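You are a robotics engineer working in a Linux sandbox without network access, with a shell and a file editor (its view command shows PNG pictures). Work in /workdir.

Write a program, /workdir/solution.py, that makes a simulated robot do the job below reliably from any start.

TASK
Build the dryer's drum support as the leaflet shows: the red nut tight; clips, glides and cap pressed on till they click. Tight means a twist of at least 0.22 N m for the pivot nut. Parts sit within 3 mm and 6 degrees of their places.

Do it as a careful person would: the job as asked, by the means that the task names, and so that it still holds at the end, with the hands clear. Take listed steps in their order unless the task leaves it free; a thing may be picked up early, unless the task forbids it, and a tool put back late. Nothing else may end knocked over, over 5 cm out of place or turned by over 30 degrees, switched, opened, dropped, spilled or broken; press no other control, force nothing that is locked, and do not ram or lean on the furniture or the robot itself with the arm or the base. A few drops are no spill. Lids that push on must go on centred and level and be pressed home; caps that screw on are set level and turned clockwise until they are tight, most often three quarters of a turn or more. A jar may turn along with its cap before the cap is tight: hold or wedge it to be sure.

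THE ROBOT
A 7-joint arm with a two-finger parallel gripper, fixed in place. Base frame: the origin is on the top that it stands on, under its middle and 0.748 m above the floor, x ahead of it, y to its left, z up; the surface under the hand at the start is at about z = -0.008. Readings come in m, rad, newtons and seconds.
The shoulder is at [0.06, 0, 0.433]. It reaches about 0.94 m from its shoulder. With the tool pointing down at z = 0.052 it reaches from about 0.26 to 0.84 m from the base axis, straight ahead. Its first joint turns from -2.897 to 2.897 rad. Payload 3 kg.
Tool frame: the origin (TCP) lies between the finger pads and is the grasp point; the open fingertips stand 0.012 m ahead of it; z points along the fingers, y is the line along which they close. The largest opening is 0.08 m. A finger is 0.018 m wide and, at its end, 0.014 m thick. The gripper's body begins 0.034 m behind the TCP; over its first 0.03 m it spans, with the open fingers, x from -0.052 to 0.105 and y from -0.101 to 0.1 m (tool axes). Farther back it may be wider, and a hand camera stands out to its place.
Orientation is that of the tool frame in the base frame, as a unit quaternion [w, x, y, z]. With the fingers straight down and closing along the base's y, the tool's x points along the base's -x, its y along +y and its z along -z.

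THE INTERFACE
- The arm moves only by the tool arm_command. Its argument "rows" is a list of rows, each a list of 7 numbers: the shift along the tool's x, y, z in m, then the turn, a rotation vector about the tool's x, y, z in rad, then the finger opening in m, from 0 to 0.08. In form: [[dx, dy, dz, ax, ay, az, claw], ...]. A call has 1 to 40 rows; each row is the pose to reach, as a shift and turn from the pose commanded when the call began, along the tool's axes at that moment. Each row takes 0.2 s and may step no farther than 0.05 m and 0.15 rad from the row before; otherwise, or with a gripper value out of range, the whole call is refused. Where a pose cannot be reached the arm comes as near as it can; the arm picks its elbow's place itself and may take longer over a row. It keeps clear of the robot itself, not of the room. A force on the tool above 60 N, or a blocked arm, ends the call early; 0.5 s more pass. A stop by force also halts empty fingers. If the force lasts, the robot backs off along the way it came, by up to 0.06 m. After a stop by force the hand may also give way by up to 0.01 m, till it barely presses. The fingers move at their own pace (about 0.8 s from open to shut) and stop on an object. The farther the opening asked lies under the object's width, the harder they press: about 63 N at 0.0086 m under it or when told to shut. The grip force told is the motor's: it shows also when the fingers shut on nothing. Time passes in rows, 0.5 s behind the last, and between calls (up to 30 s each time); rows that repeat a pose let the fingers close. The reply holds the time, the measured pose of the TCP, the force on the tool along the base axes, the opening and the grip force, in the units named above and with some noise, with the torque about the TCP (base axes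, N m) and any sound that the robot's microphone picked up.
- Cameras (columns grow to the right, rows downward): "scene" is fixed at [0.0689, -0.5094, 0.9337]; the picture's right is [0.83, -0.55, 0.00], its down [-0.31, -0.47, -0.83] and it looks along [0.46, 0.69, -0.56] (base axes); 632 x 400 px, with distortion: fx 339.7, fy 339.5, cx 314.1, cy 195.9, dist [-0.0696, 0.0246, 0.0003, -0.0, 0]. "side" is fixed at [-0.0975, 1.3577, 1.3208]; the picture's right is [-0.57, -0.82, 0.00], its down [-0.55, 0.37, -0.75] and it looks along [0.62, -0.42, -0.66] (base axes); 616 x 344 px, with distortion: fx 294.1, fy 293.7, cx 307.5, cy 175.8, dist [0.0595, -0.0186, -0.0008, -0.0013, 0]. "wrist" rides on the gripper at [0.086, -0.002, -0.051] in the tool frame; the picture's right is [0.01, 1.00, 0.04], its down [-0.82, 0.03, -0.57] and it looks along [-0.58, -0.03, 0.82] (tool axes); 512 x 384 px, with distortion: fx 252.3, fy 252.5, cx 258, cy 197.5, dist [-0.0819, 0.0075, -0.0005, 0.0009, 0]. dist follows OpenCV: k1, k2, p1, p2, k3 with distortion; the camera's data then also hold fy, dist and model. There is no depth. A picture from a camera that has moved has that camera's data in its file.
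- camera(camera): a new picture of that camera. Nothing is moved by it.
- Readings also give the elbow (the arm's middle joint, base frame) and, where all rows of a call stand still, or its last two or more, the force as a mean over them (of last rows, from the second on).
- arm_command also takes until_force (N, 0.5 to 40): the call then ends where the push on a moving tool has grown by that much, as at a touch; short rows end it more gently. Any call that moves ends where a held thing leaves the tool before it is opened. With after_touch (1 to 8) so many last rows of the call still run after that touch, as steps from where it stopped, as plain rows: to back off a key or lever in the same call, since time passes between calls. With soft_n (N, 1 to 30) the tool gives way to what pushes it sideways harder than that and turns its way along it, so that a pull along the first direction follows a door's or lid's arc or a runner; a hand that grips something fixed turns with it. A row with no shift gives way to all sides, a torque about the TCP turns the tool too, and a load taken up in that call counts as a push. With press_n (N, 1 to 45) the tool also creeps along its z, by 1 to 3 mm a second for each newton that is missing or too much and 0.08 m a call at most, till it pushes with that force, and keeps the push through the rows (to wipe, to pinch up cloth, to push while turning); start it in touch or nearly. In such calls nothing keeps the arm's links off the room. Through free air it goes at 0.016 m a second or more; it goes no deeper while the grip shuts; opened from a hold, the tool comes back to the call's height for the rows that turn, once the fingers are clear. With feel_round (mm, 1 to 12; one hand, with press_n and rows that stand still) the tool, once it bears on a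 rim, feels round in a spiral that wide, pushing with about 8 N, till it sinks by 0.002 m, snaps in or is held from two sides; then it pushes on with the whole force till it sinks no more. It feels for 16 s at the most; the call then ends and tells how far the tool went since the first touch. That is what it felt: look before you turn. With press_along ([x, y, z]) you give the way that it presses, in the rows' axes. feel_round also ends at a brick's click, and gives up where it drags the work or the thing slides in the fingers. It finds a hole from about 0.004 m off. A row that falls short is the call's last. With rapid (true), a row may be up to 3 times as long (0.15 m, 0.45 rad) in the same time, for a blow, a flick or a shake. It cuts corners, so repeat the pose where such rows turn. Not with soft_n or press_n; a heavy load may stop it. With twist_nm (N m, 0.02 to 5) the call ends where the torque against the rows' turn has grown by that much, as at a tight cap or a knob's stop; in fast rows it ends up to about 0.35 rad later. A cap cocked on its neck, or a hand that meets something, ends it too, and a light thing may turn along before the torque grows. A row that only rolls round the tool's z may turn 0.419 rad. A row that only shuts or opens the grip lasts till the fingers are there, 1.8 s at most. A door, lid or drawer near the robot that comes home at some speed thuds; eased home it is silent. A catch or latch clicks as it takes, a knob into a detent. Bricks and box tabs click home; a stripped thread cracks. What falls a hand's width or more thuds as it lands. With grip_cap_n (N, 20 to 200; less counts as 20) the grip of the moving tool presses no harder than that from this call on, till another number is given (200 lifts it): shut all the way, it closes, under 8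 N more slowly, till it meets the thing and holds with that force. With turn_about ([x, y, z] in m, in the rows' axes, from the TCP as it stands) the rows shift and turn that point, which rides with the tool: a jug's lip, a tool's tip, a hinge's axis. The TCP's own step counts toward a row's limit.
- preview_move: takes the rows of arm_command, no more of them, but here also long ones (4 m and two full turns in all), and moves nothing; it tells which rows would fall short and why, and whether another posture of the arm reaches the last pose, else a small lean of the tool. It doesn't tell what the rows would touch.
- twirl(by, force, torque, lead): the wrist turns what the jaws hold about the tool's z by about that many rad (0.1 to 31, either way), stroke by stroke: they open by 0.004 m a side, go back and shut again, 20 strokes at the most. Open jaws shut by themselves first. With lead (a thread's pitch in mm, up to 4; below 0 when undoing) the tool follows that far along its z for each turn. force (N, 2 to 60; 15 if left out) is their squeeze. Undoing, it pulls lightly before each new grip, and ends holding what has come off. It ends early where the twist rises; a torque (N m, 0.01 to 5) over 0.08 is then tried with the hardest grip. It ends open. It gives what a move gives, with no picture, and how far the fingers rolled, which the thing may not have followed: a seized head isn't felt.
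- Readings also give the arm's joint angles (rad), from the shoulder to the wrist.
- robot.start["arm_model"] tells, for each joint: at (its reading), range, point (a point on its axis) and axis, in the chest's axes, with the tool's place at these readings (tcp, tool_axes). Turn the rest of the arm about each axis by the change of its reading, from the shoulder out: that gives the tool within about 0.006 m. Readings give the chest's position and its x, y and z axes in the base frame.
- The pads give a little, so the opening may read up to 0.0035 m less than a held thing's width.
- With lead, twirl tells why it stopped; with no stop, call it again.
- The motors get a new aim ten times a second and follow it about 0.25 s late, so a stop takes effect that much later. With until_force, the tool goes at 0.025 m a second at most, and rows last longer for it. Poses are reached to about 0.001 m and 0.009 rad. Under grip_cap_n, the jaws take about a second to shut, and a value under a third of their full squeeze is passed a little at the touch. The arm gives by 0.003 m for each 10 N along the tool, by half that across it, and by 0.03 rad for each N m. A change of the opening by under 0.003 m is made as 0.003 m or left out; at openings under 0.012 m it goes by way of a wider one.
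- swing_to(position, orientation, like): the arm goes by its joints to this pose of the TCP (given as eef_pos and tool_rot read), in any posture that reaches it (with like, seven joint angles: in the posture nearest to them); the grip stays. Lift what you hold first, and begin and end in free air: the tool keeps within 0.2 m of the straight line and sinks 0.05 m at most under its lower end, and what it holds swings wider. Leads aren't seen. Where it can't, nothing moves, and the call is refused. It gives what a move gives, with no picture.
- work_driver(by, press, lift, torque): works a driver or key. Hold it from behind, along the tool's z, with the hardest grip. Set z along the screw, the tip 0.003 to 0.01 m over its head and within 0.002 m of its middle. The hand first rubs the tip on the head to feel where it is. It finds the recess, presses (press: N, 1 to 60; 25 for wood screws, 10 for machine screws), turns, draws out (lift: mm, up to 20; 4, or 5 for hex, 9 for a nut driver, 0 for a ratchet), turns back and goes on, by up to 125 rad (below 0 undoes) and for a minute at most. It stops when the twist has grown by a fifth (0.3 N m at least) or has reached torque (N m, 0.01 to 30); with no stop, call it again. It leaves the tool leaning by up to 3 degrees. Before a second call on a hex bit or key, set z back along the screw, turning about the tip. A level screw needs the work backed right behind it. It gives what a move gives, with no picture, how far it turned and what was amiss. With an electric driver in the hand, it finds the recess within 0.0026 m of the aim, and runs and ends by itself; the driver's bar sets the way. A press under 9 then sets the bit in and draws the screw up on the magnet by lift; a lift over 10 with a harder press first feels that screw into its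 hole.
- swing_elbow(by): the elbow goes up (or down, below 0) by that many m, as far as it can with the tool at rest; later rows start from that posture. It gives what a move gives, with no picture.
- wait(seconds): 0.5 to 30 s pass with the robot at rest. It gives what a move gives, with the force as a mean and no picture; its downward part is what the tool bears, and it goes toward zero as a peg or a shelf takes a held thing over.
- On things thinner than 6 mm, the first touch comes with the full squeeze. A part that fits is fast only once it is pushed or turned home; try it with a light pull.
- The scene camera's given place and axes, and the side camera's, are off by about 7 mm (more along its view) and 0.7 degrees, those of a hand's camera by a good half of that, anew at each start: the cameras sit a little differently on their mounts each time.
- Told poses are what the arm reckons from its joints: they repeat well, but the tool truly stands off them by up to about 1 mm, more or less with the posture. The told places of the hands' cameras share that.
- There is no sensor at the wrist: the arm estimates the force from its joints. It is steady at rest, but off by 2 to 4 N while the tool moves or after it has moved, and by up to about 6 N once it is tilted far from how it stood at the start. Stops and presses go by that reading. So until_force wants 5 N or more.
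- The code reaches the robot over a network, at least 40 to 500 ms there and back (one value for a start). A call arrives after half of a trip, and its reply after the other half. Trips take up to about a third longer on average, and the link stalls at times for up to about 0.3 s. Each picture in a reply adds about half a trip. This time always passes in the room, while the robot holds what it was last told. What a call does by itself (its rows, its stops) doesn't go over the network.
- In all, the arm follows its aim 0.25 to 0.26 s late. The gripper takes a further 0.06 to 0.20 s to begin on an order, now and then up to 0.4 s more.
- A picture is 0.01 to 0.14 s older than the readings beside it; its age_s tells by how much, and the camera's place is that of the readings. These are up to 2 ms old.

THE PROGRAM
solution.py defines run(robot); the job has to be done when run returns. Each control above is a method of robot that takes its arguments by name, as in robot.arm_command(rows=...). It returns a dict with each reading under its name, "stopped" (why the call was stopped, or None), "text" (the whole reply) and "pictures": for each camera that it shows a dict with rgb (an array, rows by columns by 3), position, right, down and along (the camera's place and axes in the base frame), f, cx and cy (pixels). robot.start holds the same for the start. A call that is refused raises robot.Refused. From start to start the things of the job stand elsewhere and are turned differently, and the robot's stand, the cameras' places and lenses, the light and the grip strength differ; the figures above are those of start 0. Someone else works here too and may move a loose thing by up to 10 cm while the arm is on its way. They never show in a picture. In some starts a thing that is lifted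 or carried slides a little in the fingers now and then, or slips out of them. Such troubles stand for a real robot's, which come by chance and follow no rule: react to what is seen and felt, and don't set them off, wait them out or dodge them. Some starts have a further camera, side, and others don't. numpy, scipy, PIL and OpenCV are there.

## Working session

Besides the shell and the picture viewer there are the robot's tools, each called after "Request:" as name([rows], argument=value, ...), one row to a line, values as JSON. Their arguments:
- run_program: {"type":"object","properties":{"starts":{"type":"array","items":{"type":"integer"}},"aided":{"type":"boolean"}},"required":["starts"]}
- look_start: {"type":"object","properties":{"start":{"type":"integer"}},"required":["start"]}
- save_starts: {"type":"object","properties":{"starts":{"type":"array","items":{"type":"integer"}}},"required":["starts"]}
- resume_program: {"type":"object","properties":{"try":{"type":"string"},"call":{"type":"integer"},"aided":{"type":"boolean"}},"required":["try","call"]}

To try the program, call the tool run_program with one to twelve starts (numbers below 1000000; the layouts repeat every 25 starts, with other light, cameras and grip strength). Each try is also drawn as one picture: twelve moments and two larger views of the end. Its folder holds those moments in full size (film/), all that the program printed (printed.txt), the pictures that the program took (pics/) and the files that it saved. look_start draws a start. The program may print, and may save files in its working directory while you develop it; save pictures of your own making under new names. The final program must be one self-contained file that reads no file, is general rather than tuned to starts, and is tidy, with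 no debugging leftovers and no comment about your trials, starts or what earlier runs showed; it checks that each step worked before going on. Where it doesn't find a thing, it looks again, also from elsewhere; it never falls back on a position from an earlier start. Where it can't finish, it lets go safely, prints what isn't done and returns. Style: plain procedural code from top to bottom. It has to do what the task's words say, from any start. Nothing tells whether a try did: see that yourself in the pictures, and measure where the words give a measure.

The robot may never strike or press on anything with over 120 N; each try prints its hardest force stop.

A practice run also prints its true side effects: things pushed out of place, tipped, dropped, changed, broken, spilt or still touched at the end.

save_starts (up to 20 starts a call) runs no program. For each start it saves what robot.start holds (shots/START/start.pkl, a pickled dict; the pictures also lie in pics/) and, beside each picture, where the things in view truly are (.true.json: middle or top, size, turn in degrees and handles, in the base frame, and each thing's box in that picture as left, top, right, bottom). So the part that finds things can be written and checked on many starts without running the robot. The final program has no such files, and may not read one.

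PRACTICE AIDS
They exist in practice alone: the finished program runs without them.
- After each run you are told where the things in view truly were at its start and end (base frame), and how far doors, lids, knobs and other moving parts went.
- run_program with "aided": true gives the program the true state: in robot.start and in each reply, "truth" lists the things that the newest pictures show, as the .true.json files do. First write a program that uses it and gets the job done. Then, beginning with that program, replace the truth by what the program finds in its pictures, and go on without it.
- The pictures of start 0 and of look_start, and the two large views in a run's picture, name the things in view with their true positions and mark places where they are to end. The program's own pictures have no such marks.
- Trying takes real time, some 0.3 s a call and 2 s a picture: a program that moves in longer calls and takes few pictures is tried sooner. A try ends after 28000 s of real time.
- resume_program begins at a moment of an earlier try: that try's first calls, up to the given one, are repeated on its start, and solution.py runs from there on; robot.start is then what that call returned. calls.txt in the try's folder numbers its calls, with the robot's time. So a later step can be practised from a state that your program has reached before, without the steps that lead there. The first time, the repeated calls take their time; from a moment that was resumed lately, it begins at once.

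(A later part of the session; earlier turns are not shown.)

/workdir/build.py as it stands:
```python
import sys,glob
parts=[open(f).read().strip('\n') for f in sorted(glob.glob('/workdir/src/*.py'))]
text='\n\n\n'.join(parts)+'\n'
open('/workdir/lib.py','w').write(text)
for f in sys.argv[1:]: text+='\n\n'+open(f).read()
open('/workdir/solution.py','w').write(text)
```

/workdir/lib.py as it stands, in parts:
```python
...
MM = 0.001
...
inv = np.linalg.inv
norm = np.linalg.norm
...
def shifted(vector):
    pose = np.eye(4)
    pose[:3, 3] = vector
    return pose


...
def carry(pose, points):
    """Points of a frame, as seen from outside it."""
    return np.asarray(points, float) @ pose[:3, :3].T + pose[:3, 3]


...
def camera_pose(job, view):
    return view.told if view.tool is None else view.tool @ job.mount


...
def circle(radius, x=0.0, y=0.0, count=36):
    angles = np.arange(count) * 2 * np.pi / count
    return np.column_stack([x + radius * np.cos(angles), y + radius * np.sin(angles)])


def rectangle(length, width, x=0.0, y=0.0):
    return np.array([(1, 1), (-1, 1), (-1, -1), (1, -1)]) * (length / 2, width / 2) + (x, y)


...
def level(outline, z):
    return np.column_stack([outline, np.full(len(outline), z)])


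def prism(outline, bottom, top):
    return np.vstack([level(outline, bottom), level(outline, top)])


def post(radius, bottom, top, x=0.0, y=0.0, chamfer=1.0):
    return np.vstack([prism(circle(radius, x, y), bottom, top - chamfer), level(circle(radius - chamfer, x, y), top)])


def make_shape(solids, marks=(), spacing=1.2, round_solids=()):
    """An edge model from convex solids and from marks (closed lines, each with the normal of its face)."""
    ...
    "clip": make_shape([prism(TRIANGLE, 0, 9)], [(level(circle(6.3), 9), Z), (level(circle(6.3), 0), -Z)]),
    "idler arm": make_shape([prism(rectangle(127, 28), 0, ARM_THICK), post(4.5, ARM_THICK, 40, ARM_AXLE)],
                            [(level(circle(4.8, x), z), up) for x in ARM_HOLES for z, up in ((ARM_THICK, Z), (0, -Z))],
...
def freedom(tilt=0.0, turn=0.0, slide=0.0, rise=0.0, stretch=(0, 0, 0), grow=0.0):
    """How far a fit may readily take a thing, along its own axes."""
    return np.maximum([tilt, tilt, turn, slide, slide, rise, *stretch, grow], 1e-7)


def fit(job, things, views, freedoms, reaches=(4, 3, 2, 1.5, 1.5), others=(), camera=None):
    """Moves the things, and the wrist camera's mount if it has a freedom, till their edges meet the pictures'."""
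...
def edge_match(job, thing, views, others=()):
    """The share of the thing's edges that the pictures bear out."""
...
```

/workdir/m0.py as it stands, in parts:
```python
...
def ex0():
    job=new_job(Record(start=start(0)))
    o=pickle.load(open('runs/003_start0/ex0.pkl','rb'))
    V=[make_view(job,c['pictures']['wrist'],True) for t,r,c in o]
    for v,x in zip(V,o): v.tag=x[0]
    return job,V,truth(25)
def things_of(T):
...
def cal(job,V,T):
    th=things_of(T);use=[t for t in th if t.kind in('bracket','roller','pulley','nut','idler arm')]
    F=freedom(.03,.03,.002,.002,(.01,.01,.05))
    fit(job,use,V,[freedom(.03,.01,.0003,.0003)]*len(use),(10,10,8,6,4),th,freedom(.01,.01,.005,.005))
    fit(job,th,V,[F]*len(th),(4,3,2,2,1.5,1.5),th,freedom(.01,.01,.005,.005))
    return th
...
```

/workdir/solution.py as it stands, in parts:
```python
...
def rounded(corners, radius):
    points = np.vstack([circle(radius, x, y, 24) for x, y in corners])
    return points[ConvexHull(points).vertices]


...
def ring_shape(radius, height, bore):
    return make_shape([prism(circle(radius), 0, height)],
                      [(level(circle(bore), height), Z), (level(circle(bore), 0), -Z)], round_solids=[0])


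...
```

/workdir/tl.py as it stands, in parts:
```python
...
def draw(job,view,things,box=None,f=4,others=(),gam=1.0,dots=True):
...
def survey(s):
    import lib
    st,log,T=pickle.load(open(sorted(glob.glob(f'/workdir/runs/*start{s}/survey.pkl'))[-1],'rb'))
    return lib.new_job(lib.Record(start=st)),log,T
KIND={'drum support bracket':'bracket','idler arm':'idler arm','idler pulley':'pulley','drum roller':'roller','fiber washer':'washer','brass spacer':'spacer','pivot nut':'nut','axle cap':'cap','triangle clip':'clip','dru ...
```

View /workdir/v/a.png

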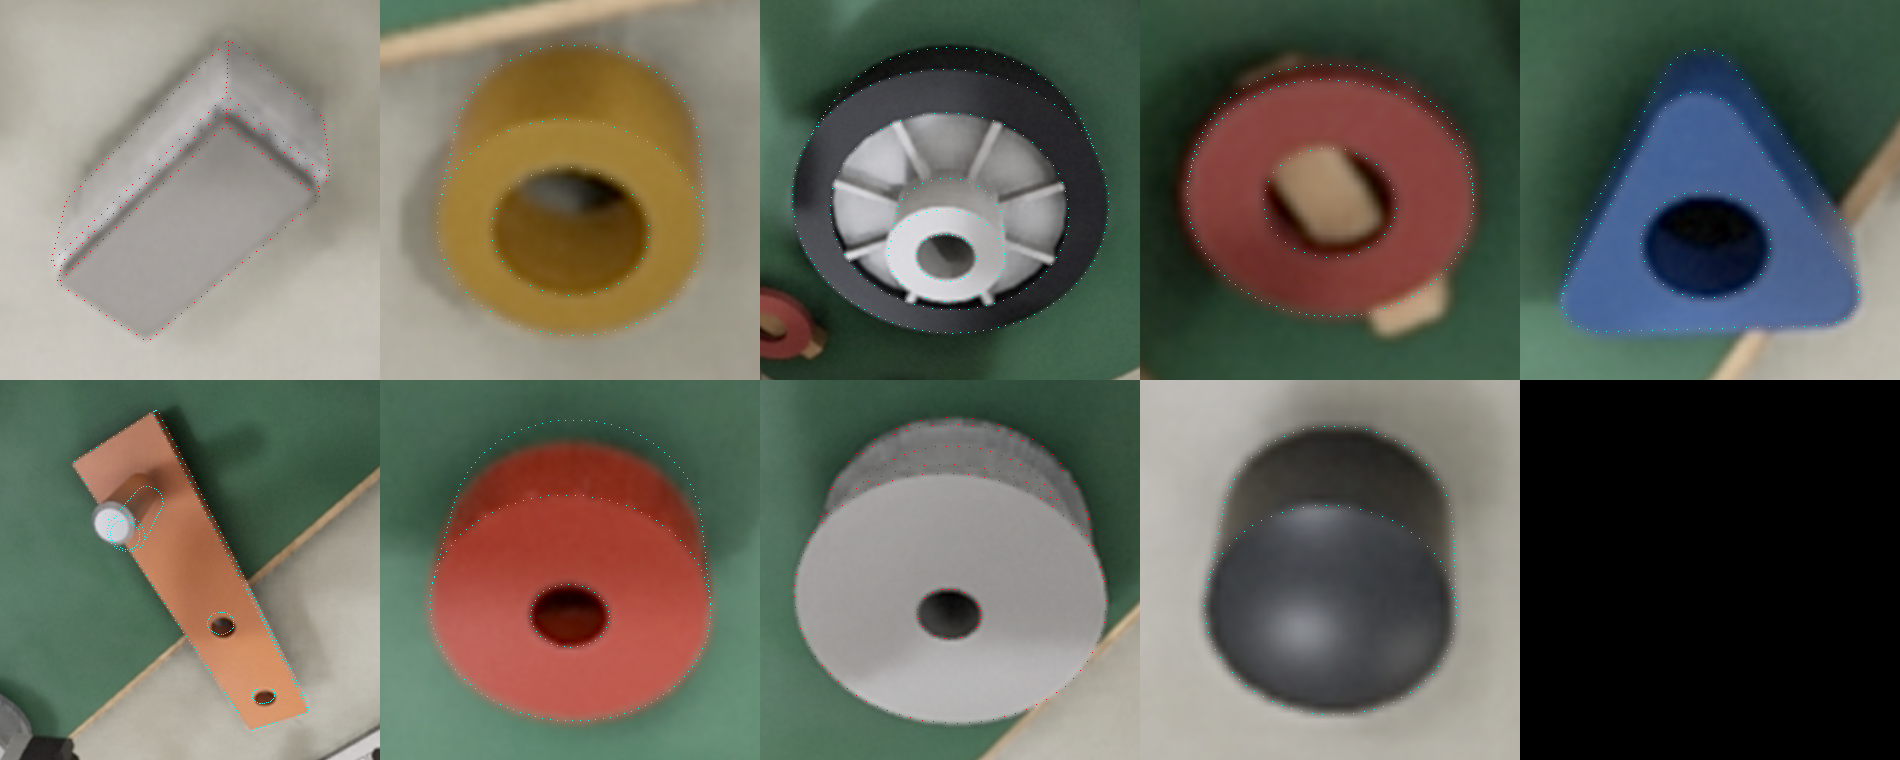

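View /workdir/v/b.png

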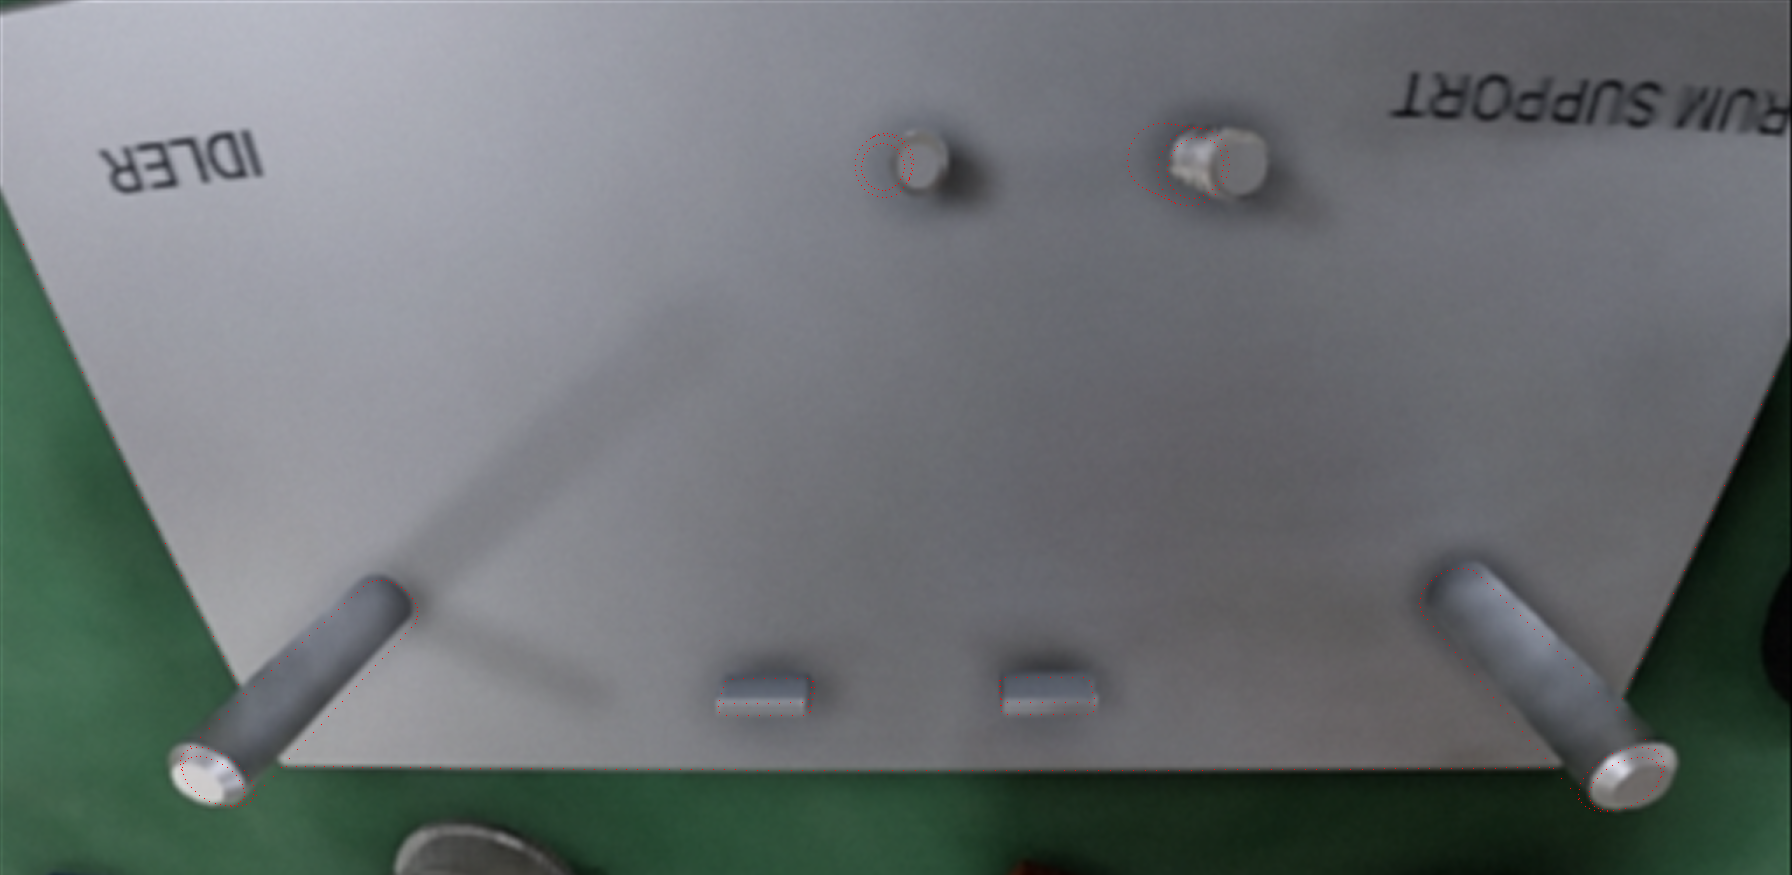

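```bash
cd /workdir && cat > m1.py <<'E'
from m0 import *
import lib,sys
def mark(outline):
    s=make_shape([prism(circle(.01),-.02,-.01)],[(level(outline,0),Z)]);return s
def measure(job,V,th,parent,items,s):
    for name,shape,at,dims in items:
        t=Record(kind='x',shape=shape,pose=parent.pose@shifted(np.array(at)*MM*s),size=np.ones(3)*s)
        near=[v for v in V if norm(camera_pose(job,v)[:3,3]-t.pose[:3,3])<.33]
        fit(job,[t],near,[freedom(0,0,.002,.002,(.1,.1,.1))],(3,3,2,2,1.5,1.5,1.5),[o for o in th if o is not parent])
        p=carry(inv(parent.pose),t.pose[:3,3])/s/MM;d=np.array(dims)*t.size/s
        print('  ',parent.kind,name,'at',p.round(2),'dims',d.round(2),'top',round(p[2]+d[2],2),'m',round(edge_match(job,t,near),2))
cyl=lambda n,r,z0,z1,x=0,y=0:(n,make_shape([prism(circle(r),0,z1-z0)]),(x,y,z0),(r,r,z1-z0))
pst=lambda n,r,z0,z1,x=0,y=0,c=1.2:(n,make_shape([post(r,0,z1-z0,chamfer=c)]),(x,y,z0),(r,r,z1-z0))
box=lambda n,a,b,z0,z1,x=0,y=0:(n,make_shape([prism(rectangle(a,b),0,z1-z0)]),(x,y,z0),(a,b,z1-z0))
rng=lambda n,r,z,x=0,y=0:(n,mark(circle(r)),(x,y,z),(r,r,0))
I={'bracket':[box('plate',300,150,0,14),pst('ax1',6,14,70,-105,32),pst('ax2',6,14,70,105,32),pst('stud',4,14,36,-45,-42,.8),pst('pin',4,14,22,-5,-42,1),box('tab1',18,3,14,22,-28,52),box('tab2',18,3,14,22,28,52)],
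'idler arm':[box('bar',127,28,0,8),pst('axle',5,8,40,49.5),rng('h1',4.4,8,-45.5),rng('h2',4.4,8,-5.5)],
'roller':[cyl('tyre',37,2,18),rng('rim',37,18),rng('inner',28,18),cyl('hub',12.5,15,30),rng('hubtop',12.5,30),rng('hole',6.5,30)],
'nut':[cyl('body',15,4,17),rng('hole',4.2,17)],'pulley':[rng('top',26,22),rng('hole',5.3,22)],'spacer':[cyl('b',11,0,12),rng('hole',6.5,12)],'washer':[cyl('b',14,0,3),rng('hole',6.5,3)],'clip':[rng('hole',6.3,9)],
'glide':[box('body',32,16,0,14),box('felt',30,14,14,18)],'cap':[cyl('b',10,0,13)]}
job,V,T=ex0();th=cal(job,V,T)
for t in th:
    t.pose[2,3]=0.0012 if t.true[2,3]>-.003 else -.0083
    if t.kind=='washer': t.pose[2,3]=.009
    measure(job,V,th,t,I[t.kind],.97)
E
python3 m1.py
```

```text
   bracket plate at [-0.01  0.11  3.25] dims [299.44 149.16  10.5 ] top 13.75 m 0.81
   bracket ax1 at [-105.11   30.18   14.38] dims [ 5.91  5.94 55.83] top 70.21 m 0.65
   bracket ax2 at [105.03  30.14  14.63] dims [ 5.96  5.88 55.52] top 70.16 m 0.76
   bracket stud at [-45.09 -42.12  15.12] dims [ 3.7   3.85 23.61] top 38.73 m 0.63
   bracket pin at [ -4.75 -41.79  14.42] dims [4.02 3.82 8.52] top 22.93 m 0.54
   bracket tab1 at [-27.83  52.19  12.42] dims [18.69  3.21  8.66] top 21.08 m 0.54
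   bracket tab2 at [28.77 52.32 12.41] dims [18.55  2.92  8.55] top 20.96 m 0.52
   idler arm bar at [0.18 0.02 1.16] dims [126.78  28.12   7.53] top 8.69 m 0.81
   idler arm axle at [47.43  0.19  8.73] dims [ 4.97  4.8  32.11] top 40.85 m 0.8
   idler arm h1 at [-4.731e+01  4.000e-02  8.750e+00] dims [4.33 4.37 0.  ] top 8.75 m 0.97
   idler arm h2 at [-7.36  0.02  8.89] dims [4.41 4.43 0.  ] top 8.89 m 0.96
   pulley top at [-0.05 -0.   22.72] dims [26.08 26.21  0.  ] top 22.72 m 0.94
   pulley hole at [-0.14  0.06 22.66] dims [5.29 5.33 0.  ] top 22.66 m 0.96
   spacer b at [-0.02  0.02  1.6 ] dims [11.07 11.02 11.53] top 13.13 m 0.84
   spacer hole at [-0.09 -0.04 13.23] dims [6.36 6.39 0.  ] top 13.23 m 0.95
   roller tyre at [ 0.06 -0.01  0.83] dims [37.07 37.05 17.81] top 18.64 m 0.8
   roller rim at [ 0.06  0.04 18.66] dims [37.1  37.06  0.  ] top 18.66 m 0.8
   roller inner at [ 0.08  0.62 18.49] dims [27.91 27.04  0.  ] top 18.49 m 0.66
   roller hub at [ 0.03 -0.06 15.17] dims [13.11 13.14 15.65] top 30.82 m 0.74
   roller hubtop at [ 0.05 -0.08 30.82] dims [13.16 13.19  0.  ] top 30.82 m 0.88
   roller hole at [ 0.08 -0.11 30.78] dims [6.36 6.28 0.  ] top 30.78 m 0.95
   washer b at [ 0.04 -0.02  0.9 ] dims [14.13 13.97  2.64] top 3.54 m 0.77
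   washer hole at [-0.1   0.05  3.56] dims [6.35 6.68 0.  ] top 3.56 m 0.85
   spacer b at [-0.01  0.01  0.74] dims [10.93 10.96 12.  ] top 12.73 m 0.86
   spacer hole at [-1.00e-02  1.00e-02  1.29e+01] dims [6.41 6.38 0.  ] top 12.9 m 0.97
   roller tyre at [-0.02 -0.05  0.8 ] dims [37.12 37.12 17.9 ] top 18.69 m 0.74
   roller rim at [-0.07 -0.05 18.73] dims [37.1  37.12  0.  ] top 18.73 m 0.74
   roller inner at [ 0.06 -0.06 18.6 ] dims [28.04 27.98  0.  ] top 18.6 m 0.74
   roller hub at [-1.000e-02 -4.000e-02  1.483e+01] dims [13.2  13.07 16.07] top 30.9 m 0.76
   roller hubtop at [-0.   -0.06 30.89] dims [13.21 13.13  0.  ] top 30.89 m 0.92
   roller hole at [-0.06 -0.04 30.84] dims [6.3  6.29 0.  ] top 30.84 m 0.96
   washer b at [-0.06 -0.14  0.94] dims [14.12 14.03  2.77] top 3.71 m 0.77
   washer hole at [-0.09 -0.06  3.5 ] dims [6.3  6.76 0.  ] top 3.5 m 0.87
   nut body at [ 0.01 -0.02  6.47] dims [15.07 15.12 11.15] top 17.62 m 0.94
   nut hole at [ 0.04 -0.02 17.64] dims [4.   4.04 0.  ] top 17.64 m 0.97
   cap b at [ 0.02 -0.    0.24] dims [10.02  9.9  12.69] top 12.92 m 0.87
   clip hole at [0.08 0.21 9.61] dims [6.1 6.  0. ] top 9.61 m 0.96
   glide body at [-0.25 -0.03  0.23] dims [32.28 15.52 16.09] top 16.33 m 0.74
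   glide felt at [0.00e+00 1.00e-02 1.42e+01] dims [29.71 13.71  3.76] top 17.95 m 0.79
   clip hole at [-0.34  0.01  9.74] dims [5.76 5.9  0.  ] top 9.74 m 0.9
   glide body at [-0.71 -0.37 -0.04] dims [32.75 16.01 15.01] top 14.97 m 0.6
   glide felt at [ 0.04  0.07 13.68] dims [29.8  13.8   3.95] top 17.64 m 0.83
```

```bash
cd /workdir && cat > src/31_models.py <<'E'
PLATE = 13.0
AXLES, TABS, STUD, PIN = [(-105, 30), (105, 30)], [(-28, 52), (28, 52)], (-45, -42), (-5, -42)
ARM_HOLES, ARM_AXLE, ARM_THICK = (-47.5, -7.5), 47.5, 8.0
TRIANGLE = rounded(circle(13.1, count=3), 3.6)

SHAPES = {
    "bracket": make_shape(
        [prism(rectangle(299.4, 149.4), 2.5, PLATE)] + [post(6, PLATE, 69.7, *at, chamfer=1.2) for at in AXLES]
        + [post(3.9, PLATE, 38, *STUD), post(4, PLATE, 22, *PIN)]
        + [prism(rectangle(18.3, 3, *at), PLATE, 20.7) for at in TABS], spacing=2.5, round_solids=[1, 2, 3, 4]),
    "glide": make_shape([prism(rectangle(32, 16), 0, 14), prism(rectangle(29.8, 13.8), 14, 17.6)],
                        [(level(rectangle(19, 3.6), 0), -Z)]),
    "spacer": ring_shape(11, 12, 6.4),
    "roller": make_shape([prism(circle(37), 0, 18), prism(circle(13.1), 15, 30)],
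                         [(level(circle(6.3), 30), Z), (level(circle(28), 18), Z),
                          (level(circle(6.3), 0), -Z), (level(circle(28), 0), -Z)], spacing=2.5, round_solids=[0, 1]),
    "washer": ring_shape(14, 3, 6.4),
    "clip": make_shape([prism(TRIANGLE, 0, 9)], [(level(circle(6.0), 9), Z), (level(circle(6.0), 0), -Z)]),
    "idler arm": make_shape([prism(rectangle(127, 28), 0, ARM_THICK), post(5, ARM_THICK, 40, ARM_AXLE)],
                            [(level(circle(4.4, x), z), up) for x in ARM_HOLES for z, up in ((ARM_THICK, Z), (0, -Z))],
                            spacing=2.0, round_solids=[1]),
    "nut": make_shape([prism(circle(15), 6, 17), prism(circle(9), 0, 6)],
                      [(level(circle(4), 17), Z), (level(circle(4), 0), -Z)], round_solids=[0, 1]),
    "pulley": make_shape([prism(circle(26), 19, 22), prism(circle(22), 3, 19), prism(circle(26), 0, 3)],
                         [(level(circle(5.3), 22), Z), (level(circle(5.3), 0), -Z)], spacing=2.5, round_solids=[0, 1, 2]),
    "cap": make_shape([np.vstack([prism(circle(10), 0, 12.5), level(circle(7.2), 14.3), level(circle(3.6), 15.6)])],
                      [(level(circle(5), 0), -Z)], round_solids=[0]),
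}
E
python3 build.py dev/survey0.py; sed -i "s/    print('board'.*//; s/    print('real'.*//" solution.py
```

```text
(no output)
```

Request:
run_program(starts=[104,105,106,107,109,110,112,113,114,119,120,121], aided=true)

```text
start 104: the program ran to its end; ended at 29 s after 21 calls; force stops 0; side effects: none; picture: runs/006_start104/film.png
truly, at the start (base frame, m): drum support bracket middle [0.504, 0.066, 0.036], turned -21.0 degrees; idler arm middle [0.451, 0.315, 0.021], turned -20.0 degrees; idler pulley middle [0.745, 0.281, 0.007], turned -10.0 degrees; brass spacer middle [0.241, 0.397, -0.003], turned 79.0 degrees; drum roller middle [0.612, 0.268, 0.016], turned 63.0 degrees; fiber washer middle [0.201, 0.212, 0.01], turned 154.0 degrees; brass spacer middle [0.233, 0.267, 0.007], turned 101.0 degrees; drum roller middle [0.264, 0.136, 0.016], turned 33.0 degrees; fiber washer middle [0.184, 0.147, 0.01], turned 159.0 degrees; pivot nut middle [0.676, 0.158, 0.009], turned -176.0 degrees; axle cap middle [0.661, -0.042, -0.001], turned -46.0 degrees; triangle clip middle [0.757, 0.196, 0.005], turned 50.0 degrees; drum glide middle [0.697, 0.028, 0.01], turned -64.0 degrees; triangle clip middle [0.835, 0.133, 0.005], turned 30.0 degrees; drum glide middle [0.814, 0.032, 0.01], turned -133.0 degrees; green work board middle [0.509, 0.174, -0.001], turned -13.0 degrees
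truly, at the end (base frame, m): drum support bracket middle [0.504, 0.066, 0.036], turned -21.0 degrees; idler arm middle [0.451, 0.315, 0.021], turned -20.0 degrees; idler pulley middle [0.745, 0.281, 0.007], turned -10.0 degrees; brass spacer middle [0.241, 0.397, -0.003], turned 79.0 degrees; drum roller middle [0.612, 0.268, 0.016], turned 63.0 degrees; fiber washer middle [0.201, 0.212, 0.01], turned 154.0 degrees; brass spacer middle [0.233, 0.267, 0.007], turned 101.0 degrees; drum roller middle [0.264, 0.136, 0.016], turned 33.0 degrees; fiber washer middle [0.184, 0.147, 0.01], turned 159.0 degrees; pivot nut middle [0.676, 0.158, 0.009], turned -176.0 degrees; axle cap middle [0.661, -0.042, -0.001], turned -46.0 degrees; triangle clip middle [0.757, 0.196, 0.005], turned 50.0 degrees; drum glide middle [0.697, 0.028, 0.01], turned -64.0 degrees; triangle clip middle [0.835, 0.133, 0.005], turned 30.0 degrees; drum glide middle [0.814, 0.032, 0.01], turned -133.0 degrees; green work board middle [0.509, 0.174, -0.001], turned -13.0 degrees

start 105: the program ran to its end; ended at 39 s after 21 calls; force stops 0; side effects: none; picture: runs/006_start105/film.png
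truly, at the start (base frame, m): drum support bracket middle [0.328, -0.039, 0.044], turned -145.0 degrees; idler arm middle [0.483, -0.136, 0.029], turned 127.0 degrees; idler pulley middle [0.293, -0.211, 0.02], turned -110.0 degrees; brass spacer middle [0.731, 0.018, 0.006], turned -68.0 degrees; drum roller middle [0.56, -0.087, 0.024], turned 33.0 degrees; fiber washer middle [0.594, 0.113, 0.019], turned -138.0 degrees; brass spacer middle [0.686, 0.08, 0.006], turned -165.0 degrees; drum roller middle [0.524, 0.072, 0.024], turned -106.0 degrees; fiber washer middle [0.557, 0.168, 0.019], turned -115.0 degrees; pivot nut middle [0.155, -0.202, 0.018], turned 88.0 degrees; triangle clip middle [0.15, -0.398, 0.004], turned -134.0 degrees; drum glide middle [0.063, -0.274, 0.008], turned -57.0 degrees; triangle clip middle [0.207, -0.268, 0.014], turned 140.0 degrees; drum support leaflet middle [0.603, -0.327, 0.132], turned -145.0 degrees; green work board middle [0.367, -0.081, 0.009], turned -145.0 degrees
truly, at the end (base frame, m): drum support bracket middle [0.328, -0.039, 0.044], turned -145.0 degrees; idler arm middle [0.483, -0.136, 0.029], turned 127.0 degrees; idler pulley middle [0.293, -0.211, 0.02], turned -110.0 degrees; brass spacer middle [0.731, 0.018, 0.006], turned -68.0 degrees; drum roller middle [0.56, -0.087, 0.024], turned 33.0 degrees; fiber washer middle [0.594, 0.113, 0.019], turned -138.0 degrees; brass spacer middle [0.686, 0.08, 0.006], turned -165.0 degrees; drum roller middle [0.524, 0.072, 0.024], turned -106.0 degrees; fiber washer middle [0.557, 0.168, 0.019], turned -115.0 degrees; pivot nut middle [0.155, -0.202, 0.018], turned 88.0 degrees; axle cap middle [0.211, -0.203, 0.017], turned -126.0 degrees; triangle clip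 middle [0.15, -0.398, 0.004], turned -134.0 degrees; drum glide middle [0.063, -0.274, 0.008], turned -57.0 degrees; triangle clip middle [0.207, -0.268, 0.014], turned 140.0 degrees; green work board middle [0.367, -0.081, 0.009], turned -145.0 degrees; drum support leaflet middle [0.603, -0.327, 0.132], turned -145.0 degrees

start 106: the program ran to its end; ended at 36 s after 21 calls; force stops 0; side effects: none; picture: runs/006_start106/film.png
truly, at the start (base frame, m): drum support bracket middle [0.544, 0.038, 0.039], turned 176.0 degrees; idler arm middle [0.469, -0.147, 0.025], turned 110.0 degrees; idler pulley middle [0.356, -0.023, 0.016], turned 135.0 degrees; brass spacer middle [0.821, -0.248, 0.001], turned 157.0 degrees; drum roller middle [0.593, -0.245, 0.02], turned 3.0 degrees; fiber washer middle [0.791, -0.185, 0.015], turned 121.0 degrees; brass spacer middle [0.726, -0.196, 0.011], turned 149.0 degrees; drum roller middle [0.772, -0.028, 0.017], turned 2.0 degrees; fiber washer middle [0.829, -0.131, 0.015], turned 151.0 degrees; pivot nut middle [0.319, 0.032, 0.014], turned 89.0 degrees; axle cap middle [0.348, 0.177, 0.013], turned 164.0 degrees; triangle clip middle [0.245, -0.022, 0.01], turned -31.0 degrees; drum glide middle [0.329, 0.212, 0.014], turned -58.0 degrees; triangle clip middle [0.227, 0.058, 0.01], turned -113.0 degrees; drum glide middle [0.355, 0.116, 0.014], turned -54.0 degrees; green work board middle [0.521, -0.061, 0.005], turned 149.0 degrees
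truly, at the end (base frame, m): drum support bracket middle [0.544, 0.038, 0.039], turned 176.0 degrees; idler arm middle [0.469, -0.147, 0.025], turned 110.0 degrees; idler pulley middle [0.356, -0.023, 0.016], turned 135.0 degrees; brass spacer middle [0.821, -0.248, 0.001], turned 157.0 degrees; drum roller middle [0.593, -0.245, 0.02], turned 3.0 degrees; fiber washer middle [0.791, -0.185, 0.015], turned 121.0 degrees; brass spacer middle [0.726, -0.196, 0.011], turned 149.0 degrees; drum roller middle [0.772, -0.028, 0.017], turned 2.0 degrees; fiber washer middle [0.829, -0.131, 0.015], turned 151.0 degrees; pivot nut middle [0.319, 0.032, 0.014], turned 89.0 degrees; axle cap middle [0.348, 0.177, 0.013], turned 164.0 degrees; triangle clip middle [0.245, -0.022, 0.01], turned -31.0 degrees; drum glide middle [0.329, 0.212, 0.014], turned -58.0 degrees; triangle clip middle [0.227, 0.058, 0.01], turned -113.0 degrees; drum glide middle [0.355, 0.116, 0.014], turned -54.0 degrees; green work board middle [0.521, -0.061, 0.005], turned 149.0 degrees

start 107: the program ran to its end; ended at 38 s after 21 calls; force stops 0; side effects: none; picture: runs/006_start107/film.png
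truly, at the start (base frame, m): drum support bracket middle [0.444, 0.451, 0.037], turned -61.0 degrees; idler arm middle [0.624, 0.192, 0.023], turned -12.0 degrees; idler pulley middle [0.296, 0.216, 0.017], turned 70.0 degrees; brass spacer middle [0.768, 0.27, 0.012], turned 142.0 degrees; drum roller middle [0.68, 0.253, 0.02], turned -136.0 degrees; fiber washer middle [0.769, 0.368, 0.016], turned -26.0 degrees; brass spacer middle [0.739, 0.189, 0.006], turned 177.0 degrees; drum roller middle [0.606, 0.434, 0.02], turned -169.0 degrees; fiber washer middle [0.768, 0.436, 0.016], turned 180.0 degrees; pivot nut middle [0.297, 0.356, 0.014], turned 179.0 degrees; axle cap middle [0.226, 0.514, 0.004], turned 152.0 degrees; triangle clip middle [0.07, 0.37, 0.001], turned -176.0 degrees; drum glide middle [0.193, 0.355, 0.015], turned 5.0 degrees; triangle clip middle [0.159, 0.314, 0.011], turned 174.0 degrees; drum glide middle [0.198, 0.643, 0.005], turned -40.0 degrees; green work board middle [0.449, 0.339, 0.005], turned 180.0 degrees
truly, at the end (base frame, m): drum support bracket middle [0.444, 0.451, 0.037], turned -61.0 degrees; idler arm middle [0.624, 0.192, 0.023], turned -12.0 degrees; idler pulley middle [0.296, 0.216, 0.017], turned 70.0 degrees; brass spacer middle [0.768, 0.27, 0.012], turned 142.0 degrees; drum roller middle [0.68, 0.253, 0.02], turned -136.0 degrees; fiber washer middle [0.769, 0.368, 0.016], turned -26.0 degrees; brass spacer middle [0.739, 0.189, 0.006], turned 177.0 degrees; drum roller middle [0.606, 0.434, 0.02], turned -169.0 degrees; fiber washer middle [0.768, 0.436, 0.016], turned 180.0 degrees; pivot nut middle [0.297, 0.356, 0.014], turned 179.0 degrees; axle cap middle [0.226, 0.514, 0.004], turned 152.0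 degrees; triangle clip middle [0.07, 0.37, 0.001], turned -176.0 degrees; drum glide middle [0.193, 0.355, 0.015], turned 5.0 degrees; triangle clip middle [0.159, 0.314, 0.011], turned 174.0 degrees; drum glide middle [0.198, 0.643, 0.005], turned -40.0 degrees; green work board middle [0.449, 0.339, 0.005], turned 180.0 degrees

start 109: the program ran to its end; ended at 34 s after 21 calls; force stops 0; side effects: none; picture: runs/006_start109/film.png
truly, at the start (base frame, m): drum support bracket middle [0.397, 0.241, 0.039], turned -81.0 degrees; idler arm middle [0.253, 0.448, 0.027], turned -102.0 degrees; idler pulley middle [0.511, 0.525, 0.019], turned 78.0 degrees; brass spacer middle [0.104, 0.391, 0.014], turned -36.0 degrees; drum roller middle [0.194, 0.365, 0.022], turned -46.0 degrees; fiber washer middle [0.085, 0.29, 0.017], turned -15.0 degrees; brass spacer middle [0.026, 0.427, 0.014], turned -120.0 degrees; drum roller middle [0.217, 0.198, 0.019], turned 23.0 degrees; fiber washer middle [0.1, 0.229, 0.017], turned 173.0 degrees; pivot nut middle [0.602, 0.449, 0.016], turned -118.0 degrees; axle cap middle [0.708, 0.284, 0.006], turned -145.0 degrees; triangle clip middle [0.626, 0.564, 0.012], turned -13.0 degrees; drum glide middle [0.588, 0.403, 0.017], turned 10.0 degrees; triangle clip middle [0.716, 0.475, 0.012], turned 101.0 degrees; drum glide middle [0.659, 0.292, 0.007], turned -119.0 degrees; orange t-shirt middle [-0.122, 0.398, 0.034], its own corners (two of the hem, then the upper outer ends) [[-0.046, 0.42, 0.004], [-0.115, 0.396, 0.004], [-0.192, 0.483, 0.003], [-0.052, 0.336, 0.003]], the middle of its top edge [-0.209, 0.402, 0.007], 20% lying open
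truly, at the end (base frame, m): drum support bracket middle [0.397, 0.241, 0.039], turned -81.0 degrees; idler arm middle [0.253, 0.448, 0.027], turned -102.0 degrees; idler pulley middle [0.511, 0.525, 0.019], turned 78.0 degrees; brass spacer middle [0.104, 0.391, 0.014], turned -36.0 degrees; drum roller middle [0.194, 0.365, 0.022], turned -46.0 degrees; fiber washer middle [0.085, 0.29, 0.017], turned -15.0 degrees; brass spacer middle [0.026, 0.427, 0.014], turned -120.0 degrees; drum roller middle [0.217, 0.198, 0.019], turned 23.0 degrees; fiber washer middle [0.1, 0.229, 0.017], turned 173.0 degrees; pivot nut middle [0.602, 0.449, 0.016], turned -118.0 degrees; axle cap middle [0.708, 0.284, 0.006], turned -145.0 degrees; triangle clip middle [0.626, 0.564, 0.012], turned -13.0 degrees; drum glide middle [0.588, 0.403, 0.017], turned 10.0 degrees; triangle clip middle [0.716, 0.475, 0.012], turned 101.0 degrees; drum glide middle [0.659, 0.292, 0.007], turned -119.0 degrees; green work board middle [0.385, 0.391, 0.007], turned 13.0 degrees

start 110: the program ran to its end; ended at 34 s after 21 calls; force stops 0; side effects: none; picture: runs/006_start110/film.png
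truly, at the start (base frame, m): drum support bracket middle [0.472, 0.145, 0.042], turned -14.0 degrees; idler arm middle [0.581, 0.276, 0.027], turned 31.0 degrees; idler pulley middle [0.694, 0.257, 0.018], turned -55.0 degrees; brass spacer middle [0.18, 0.369, 0.014], turned 16.0 degrees; drum roller middle [0.288, 0.329, 0.022], turned -14.0 degrees; fiber washer middle [0.174, 0.217, 0.017], turned 146.0 degrees; brass spacer middle [0.211, 0.236, 0.014], turned 129.0 degrees; drum roller middle [0.249, 0.175, 0.022], turned -152.0 degrees; fiber washer middle [0.167, 0.147, 0.017], turned 2.0 degrees; pivot nut middle [0.671, 0.157, 0.016], turned 119.0 degrees; axle cap middle [0.758, 0.084, 0.015], turned 24.0 degrees; triangle clip middle [0.854, 0.13, 0.002], turned -89.0 degrees; drum glide middle [0.786, -0.045, 0.007], turned 60.0 degrees; triangle clip middle [0.843, 0.183, 0.009], turned 79.0 degrees; drum glide middle [0.804, 0.072, 0.016], turned -90.0 degrees; green work board middle [0.485, 0.189, 0.007], turned -11.0 degrees
truly, at the end (base frame, m): drum support bracket middle [0.472, 0.145, 0.042], turned -14.0 degrees; idler arm middle [0.581, 0.276, 0.027], turned 31.0 degrees; idler pulley middle [0.694, 0.257, 0.018], turned -55.0 degrees; brass spacer middle [0.18, 0.369, 0.014], turned 16.0 degrees; drum roller middle [0.288, 0.329, 0.022], turned -14.0 degrees; fiber washer middle [0.174, 0.217, 0.017], turned 146.0 degrees; brass spacer middle [0.211, 0.236, 0.014], turned 129.0 degrees; drum roller middle [0.249, 0.175, 0.022], turned -152.0 degrees; fiber washer middle [0.167, 0.147, 0.017], turned 2.0 degrees; pivot nut middle [0.671, 0.157, 0.016], turned 119.0 degrees; axle cap middle [0.758, 0.084, 0.015], turned 24.0 degrees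; triangle clip middle [0.854, 0.13, 0.002], turned -89.0 degrees; drum glide middle [0.786, -0.045, 0.007], turned 60.0 degrees; triangle clip middle [0.843, 0.183, 0.009], turned 79.0 degrees; drum glide middle [0.804, 0.072, 0.016], turned -90.0 degrees; green work board middle [0.485, 0.189, 0.007], turned -11.0 degrees

start 112: the program ran to its end; ended at 34 s after 21 calls; force stops 0; side effects: none; picture: runs/006_start112/film.png
truly, at the start (base frame, m): drum support bracket middle [0.392, 0.548, 0.043], turned -73.0 degrees; idler arm middle [0.445, 0.299, 0.029], turned 62.0 degrees; idler pulley middle [0.238, 0.28, 0.019], turned 87.0 degrees; brass spacer middle [0.661, 0.435, 0.014], turned 78.0 degrees; drum roller middle [0.645, 0.34, 0.023], turned 36.0 degrees; fiber washer middle [0.688, 0.513, 0.017], turned -172.0 degrees; brass spacer middle [0.745, 0.432, 0.014], turned 81.0 degrees; drum roller middle [0.577, 0.481, 0.023], turned 171.0 degrees; fiber washer middle [0.666, 0.58, 0.017], turned -163.0 degrees; pivot nut middle [0.181, 0.529, 0.007], turned 46.0 degrees; axle cap middle [0.124, 0.542, 0.006], turned 83.0 degrees; triangle clip middle [0.022, 0.321, 0.002], turned -118.0 degrees; drum glide middle [0.067, 0.373, 0.017], turned 125.0 degrees; triangle clip middle [0.145, 0.309, 0.012], turned -26.0 degrees; drum glide middle [0.03, 0.451, 0.017], turned 107.0 degrees
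truly, at the end (base frame, m): drum support bracket middle [0.392, 0.548, 0.043], turned -73.0 degrees; idler arm middle [0.445, 0.299, 0.029], turned 62.0 degrees; idler pulley middle [0.238, 0.28, 0.019], turned 87.0 degrees; brass spacer middle [0.661, 0.435, 0.014], turned 78.0 degrees; drum roller middle [0.645, 0.34, 0.023], turned 36.0 degrees; fiber washer middle [0.688, 0.513, 0.017], turned -172.0 degrees; brass spacer middle [0.745, 0.432, 0.014], turned 81.0 degrees; drum roller middle [0.577, 0.481, 0.023], turned 171.0 degrees; fiber washer middle [0.666, 0.58, 0.017], turned -163.0 degrees; pivot nut middle [0.181, 0.529, 0.007], turned 46.0 degrees; axle cap middle [0.124, 0.542, 0.006], turned 83.0 degrees; triangle clip middle [0.022, 0.321, 0.002], turned -118.0 degrees; drum glide middle [0.067, 0.373, 0.017], turned 125.0 degrees; triangle clip middle [0.145, 0.309, 0.012], turned -26.0 degrees; drum glide middle [0.03, 0.451, 0.017], turned 107.0 degrees; green work board middle [0.389, 0.406, 0.006], turned -166.0 degrees

start 113: the program ran to its end; ended at 31 s after 21 calls; force stops 0; side effects: none; picture: runs/006_start113/film.png
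truly, at the start (base frame, m): drum support bracket middle [0.544, 0.293, 0.037], turned 88.0 degrees; idler arm middle [0.588, 0.063, 0.024], turned 168.0 degrees; idler pulley middle [0.444, 0.058, 0.014], turned -93.0 degrees; brass spacer middle [0.76, 0.103, 0.009], turned -175.0 degrees; drum roller middle [0.693, 0.113, 0.018], turned -70.0 degrees; fiber washer middle [0.79, 0.19, 0.012], turned -19.0 degrees; brass spacer middle [0.823, 0.078, 0.009], turned 14.0 degrees; drum roller middle [0.724, 0.279, 0.018], turned 178.0 degrees; fiber washer middle [0.798, 0.258, 0.012], turned 166.0 degrees; pivot nut middle [0.437, 0.294, 0.012], turned 47.0 degrees; axle cap middle [0.257, 0.363, 0.002], turned 153.0 degrees; triangle clip middle [0.219, 0.124, 0.008], turned -49.0 degrees; drum glide middle [0.201, 0.335, 0.009], turned 146.0 degrees; triangle clip middle [0.176, 0.073, 0.008], turned -135.0 degrees; drum glide middle [0.166, 0.226, 0.012], turned 119.0 degrees
truly, at the end (base frame, m): drum support bracket middle [0.544, 0.293, 0.037], turned 88.0 degrees; idler arm middle [0.588, 0.063, 0.024], turned 168.0 degrees; idler pulley middle [0.444, 0.058, 0.014], turned -93.0 degrees; brass spacer middle [0.76, 0.103, 0.009], turned -175.0 degrees; drum roller middle [0.693, 0.113, 0.018], turned -70.0 degrees; fiber washer middle [0.79, 0.19, 0.012], turned -19.0 degrees; brass spacer middle [0.823, 0.078, 0.009], turned 14.0 degrees; drum roller middle [0.724, 0.279, 0.018], turned 178.0 degrees; fiber washer middle [0.798, 0.258, 0.012], turned 166.0 degrees; pivot nut middle [0.437, 0.294, 0.012], turned 47.0 degrees; axle cap middle [0.257, 0.363, 0.002], turned 153.0 degrees; triangle clip middle [0.219, 0.124, 0.008], turned -49.0 degrees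; drum glide middle [0.201, 0.335, 0.009], turned 146.0 degrees; drum glide middle [0.166, 0.226, 0.012], turned 119.0 degrees; green work board middle [0.48, 0.178, 0.002], turned 177.0 degrees; drum support leaflet middle [0.431, -0.148, 0.126], turned -179.0 degrees

start 114: the program ran to its end; ended at 30 s after 21 calls; force stops 0; side effects: none; picture: runs/006_start114/film.png
truly, at the start (base frame, m): drum support bracket middle [0.452, -0.152, 0.041], turned 121.0 degrees; idler arm middle [0.599, 0.003, 0.026], turned -77.0 degrees; idler pulley middle [0.683, -0.193, 0.017], turned 102.0 degrees; brass spacer middle [0.377, 0.094, 0.012], turned 112.0 degrees; drum roller middle [0.447, 0.127, 0.021], turned -13.0 degrees; fiber washer middle [0.268, 0.075, 0.015], turned -9.0 degrees; brass spacer middle [0.354, 0.239, 0.002], turned -165.0 degrees; drum roller middle [0.322, 0.011, 0.021], turned 107.0 degrees; fiber washer middle [0.23, 0.03, 0.015], turned 137.0 degrees; pivot nut middle [0.549, -0.326, 0.005], turned 109.0 degrees; axle cap middle [0.693, -0.253, 0.014], turned -155.0 degrees; triangle clip middle [0.839, -0.154, 0.008], turned 73.0 degrees; drum glide middle [0.704, -0.425, 0.005], turned -122.0 degrees; triangle clip middle [0.791, -0.113, 0.006], turned 145.0 degrees; drum glide middle [0.66, -0.382, 0.004], turned -10.0 degrees
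truly, at the end (base frame, m): drum support bracket middle [0.452, -0.152, 0.041], turned 121.0 degrees; idler arm middle [0.599, 0.003, 0.026], turned -77.0 degrees; idler pulley middle [0.683, -0.193, 0.017], turned 102.0 degrees; brass spacer middle [0.377, 0.094, 0.012], turned 112.0 degrees; drum roller middle [0.447, 0.127, 0.021], turned -13.0 degrees; fiber washer middle [0.268, 0.075, 0.015], turned -9.0 degrees; drum roller middle [0.322, 0.011, 0.021], turned 107.0 degrees; fiber washer middle [0.23, 0.03, 0.015], turned 137.0 degrees; pivot nut middle [0.549, -0.326, 0.005], turned 109.0 degrees; axle cap middle [0.693, -0.253, 0.014], turned -155.0 degrees; triangle clip middle [0.839, -0.154, 0.008], turned 73.0 degrees; drum glide middle [0.704, -0.425, 0.005], turned -122.0 degrees; triangle clip middle [0.791, -0.113, 0.006], turned 145.0 degrees; drum glide middle [0.66, -0.382, 0.004], turned -10.0 degrees; green work board middle [0.526, -0.085, 0.005], turned -38.0 degrees

start 119: the program ran to its end; ended at 35 s after 21 calls; force stops 0; side effects: none; picture: runs/006_start119/film.png
truly, at the start (base frame, m): drum support bracket middle [0.432, -0.027, 0.043], turned -145.0 degrees; idler arm middle [0.538, -0.135, 0.028], turned 81.0 degrees; idler pulley middle [0.369, -0.266, 0.02], turned 161.0 degrees; brass spacer middle [0.836, -0.009, 0.005], turned -31.0 degrees; drum roller middle [0.646, -0.069, 0.024], turned 145.0 degrees; fiber washer middle [0.706, 0.132, 0.018], turned 7.0 degrees; brass spacer middle [0.742, 0.06, 0.015], turned -167.0 degrees; drum roller middle [0.564, 0.164, 0.024], turned -15.0 degrees; fiber washer middle [0.667, 0.184, 0.018], turned 47.0 degrees; pivot nut middle [0.292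, -0.184, 0.017], turned 64.0 degrees; axle cap middle [0.133, -0.143, 0.017], turned 130.0 degrees; triangle clip middle [0.262, -0.318, 0.014], turned -89.0 degrees; drum glide middle [0.229, -0.115, 0.018], turned -50.0 degrees; triangle clip middle [0.231, -0.226, 0.014], turned 14.0 degrees; drum glide middle [0.197, -0.032, 0.008], turned -128.0 degrees; drum support leaflet middle [0.59, -0.359, 0.132], turned -146.0 degrees
truly, at the end (base frame, m): drum support bracket middle [0.432, -0.027, 0.043], turned -145.0 degrees; idler arm middle [0.538, -0.135, 0.028], turned 81.0 degrees; idler pulley middle [0.369, -0.266, 0.02], turned 161.0 degrees; brass spacer middle [0.836, -0.009, 0.005], turned -31.0 degrees; drum roller middle [0.646, -0.069, 0.024], turned 145.0 degrees; fiber washer middle [0.706, 0.132, 0.018], turned 7.0 degrees; brass spacer middle [0.742, 0.06, 0.015], turned -167.0 degrees; drum roller middle [0.564, 0.164, 0.024], turned -15.0 degrees; fiber washer middle [0.667, 0.184, 0.018], turned 47.0 degrees; pivot nut middle [0.292, -0.184, 0.017], turned 64.0 degrees; axle cap middle [0.133, -0.143, 0.017], turned 130.0 degrees; triangle clip middle [0.262, -0.318, 0.014], turned -89.0 degrees; drum glide middle [0.229, -0.115, 0.018], turned -50.0 degrees; triangle clip middle [0.231, -0.226, 0.014], turned 14.0 degrees; drum glide middle [0.197, -0.032, 0.008], turned -128.0 degrees; green work board middle [0.46, -0.055, 0.008], turned -149.0 degrees

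start 120: the program ran to its end; ended at 31 s after 21 calls; force stops 0; side effects: none; picture: runs/006_start120/film.png
truly, at the start (base frame, m): drum support bracket middle [0.466, 0.039, 0.036], turned -101.0 degrees; idler arm middle [0.575, 0.313, 0.013], turned -9.0 degrees; idler pulley middle [0.663, 0.185, 0.014], turned -6.0 degrees; brass spacer middle [0.322, 0.369, 0.0], turned 173.0 degrees; drum roller middle [0.313, 0.28, 0.018], turned -85.0 degrees; fiber washer middle [0.206, 0.198, 0.012], turned -174.0 degrees; brass spacer middle [0.195, 0.289, 0.009], turned 144.0 degrees; drum roller middle [0.29, 0.158, 0.018], turned 11.0 degrees; fiber washer middle [0.2, 0.14, 0.012], turned 22.0 degrees; pivot nut middle [0.592, 0.13, 0.011], turned -132.0 degrees; axle cap middle [0.73, 0.042, 0.011], turned 110.0 degrees; triangle clip middle [0.891, 0.052, -0.002], turned -139.0 degrees; drum glide middle [0.764, 0.097, 0.012], turned 16.0 degrees; triangle clip middle [0.771, 0.163, 0.008], turned -2.0 degrees; drum glide middle [0.697, -0.043, 0.003], turned 148.0 degrees
truly, at the end (base frame, m): drum support bracket middle [0.466, 0.039, 0.036], turned -101.0 degrees; idler arm middle [0.575, 0.313, 0.013], turned -9.0 degrees; idler pulley middle [0.663, 0.185, 0.014], turned -6.0 degrees; brass spacer middle [0.322, 0.369, 0.0], turned 173.0 degrees; drum roller middle [0.313, 0.28, 0.018], turned -85.0 degrees; fiber washer middle [0.206, 0.198, 0.012], turned -174.0 degrees; brass spacer middle [0.195, 0.289, 0.009], turned 144.0 degrees; drum roller middle [0.29, 0.158, 0.018], turned 11.0 degrees; fiber washer middle [0.2, 0.14, 0.012], turned 22.0 degrees; pivot nut middle [0.592, 0.13, 0.011], turned -132.0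 degrees; axle cap middle [0.73, 0.042, 0.011], turned 110.0 degrees; triangle clip middle [0.891, 0.052, -0.002], turned -139.0 degrees; drum glide middle [0.764, 0.097, 0.012], turned 16.0 degrees; triangle clip middle [0.771, 0.163, 0.008], turned -2.0 degrees; drum glide middle [0.697, -0.043, 0.003], turned 148.0 degrees; green work board middle [0.528, 0.165, 0.002], turned -12.0 degrees

start 121: the program ran to its end; ended at 36 s after 21 calls; force stops 0; side effects: none; picture: runs/006_start121/film.png
truly, at the start (base frame, m): drum support bracket middle [0.507, 0.131, 0.036], turned -6.0 degrees; idler arm middle [0.348, 0.36, 0.017], turned -173.0 degrees; idler pulley middle [0.711, 0.245, 0.012], turned 96.0 degrees; brass spacer middle [0.771, 0.075, 0.007], turned -110.0 degrees; drum roller middle [0.499, 0.307, 0.016], turned -125.0 degrees; fiber washer middle [0.209, 0.189, 0.011], turned -8.0 degrees; brass spacer middle [0.229, 0.275, 0.007], turned 91.0 degrees; drum roller middle [0.29, 0.069, 0.016], turned -40.0 degrees; fiber washer middle [0.196, 0.125, 0.011], turned -34.0 degrees; pivot nut middle [0.532, -0.009, 0.0], turned -175.0 degrees; axle cap middle [0.275, 0.269, 0.009], turned 155.0 degrees; triangle clip middle [0.789, 0.134, 0.006], turned -117.0 degrees; drum glide middle [0.866, 0.062, 0.0], turned 157.0 degrees; triangle clip middle [0.856, 0.186, 0.006], turned 168.0 degrees; drum glide middle [0.83, -0.044, -0.001], turned 52.0 degrees; green work board middle [0.515, 0.165, 0.001], turned -11.0 degrees
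truly, at the end (base frame, m): drum support bracket middle [0.507, 0.131, 0.036], turned -6.0 degrees; idler arm middle [0.348, 0.36, 0.017], turned -173.0 degrees; idler pulley middle [0.711, 0.245, 0.012], turned 96.0 degrees; brass spacer middle [0.771, 0.075, 0.007], turned -110.0 degrees; drum roller middle [0.499, 0.307, 0.016], turned -125.0 degrees; fiber washer middle [0.209, 0.189, 0.011], turned -8.0 degrees; brass spacer middle [0.229, 0.275, 0.007], turned 91.0 degrees; drum roller middle [0.29, 0.069, 0.016], turned -40.0 degrees; fiber washer middle [0.196, 0.125, 0.011], turned -34.0 degrees; pivot nut middle [0.532, -0.009, 0.0], turned -175.0 degrees; axle cap middle [0.275, 0.269, 0.009], turned 155.0 degrees; triangle clip middle [0.789, 0.134, 0.006], turned -117.0 degrees; drum glide middle [0.866, 0.062, 0.0], turned 157.0 degrees; triangle clip middle [0.856, 0.186, 0.006], turned 168.0 degrees; drum glide middle [0.83, -0.044, -0.001], turned 52.0 degrees; green work board middle [0.515, 0.165, 0.001], turned -11.0 degrees
```

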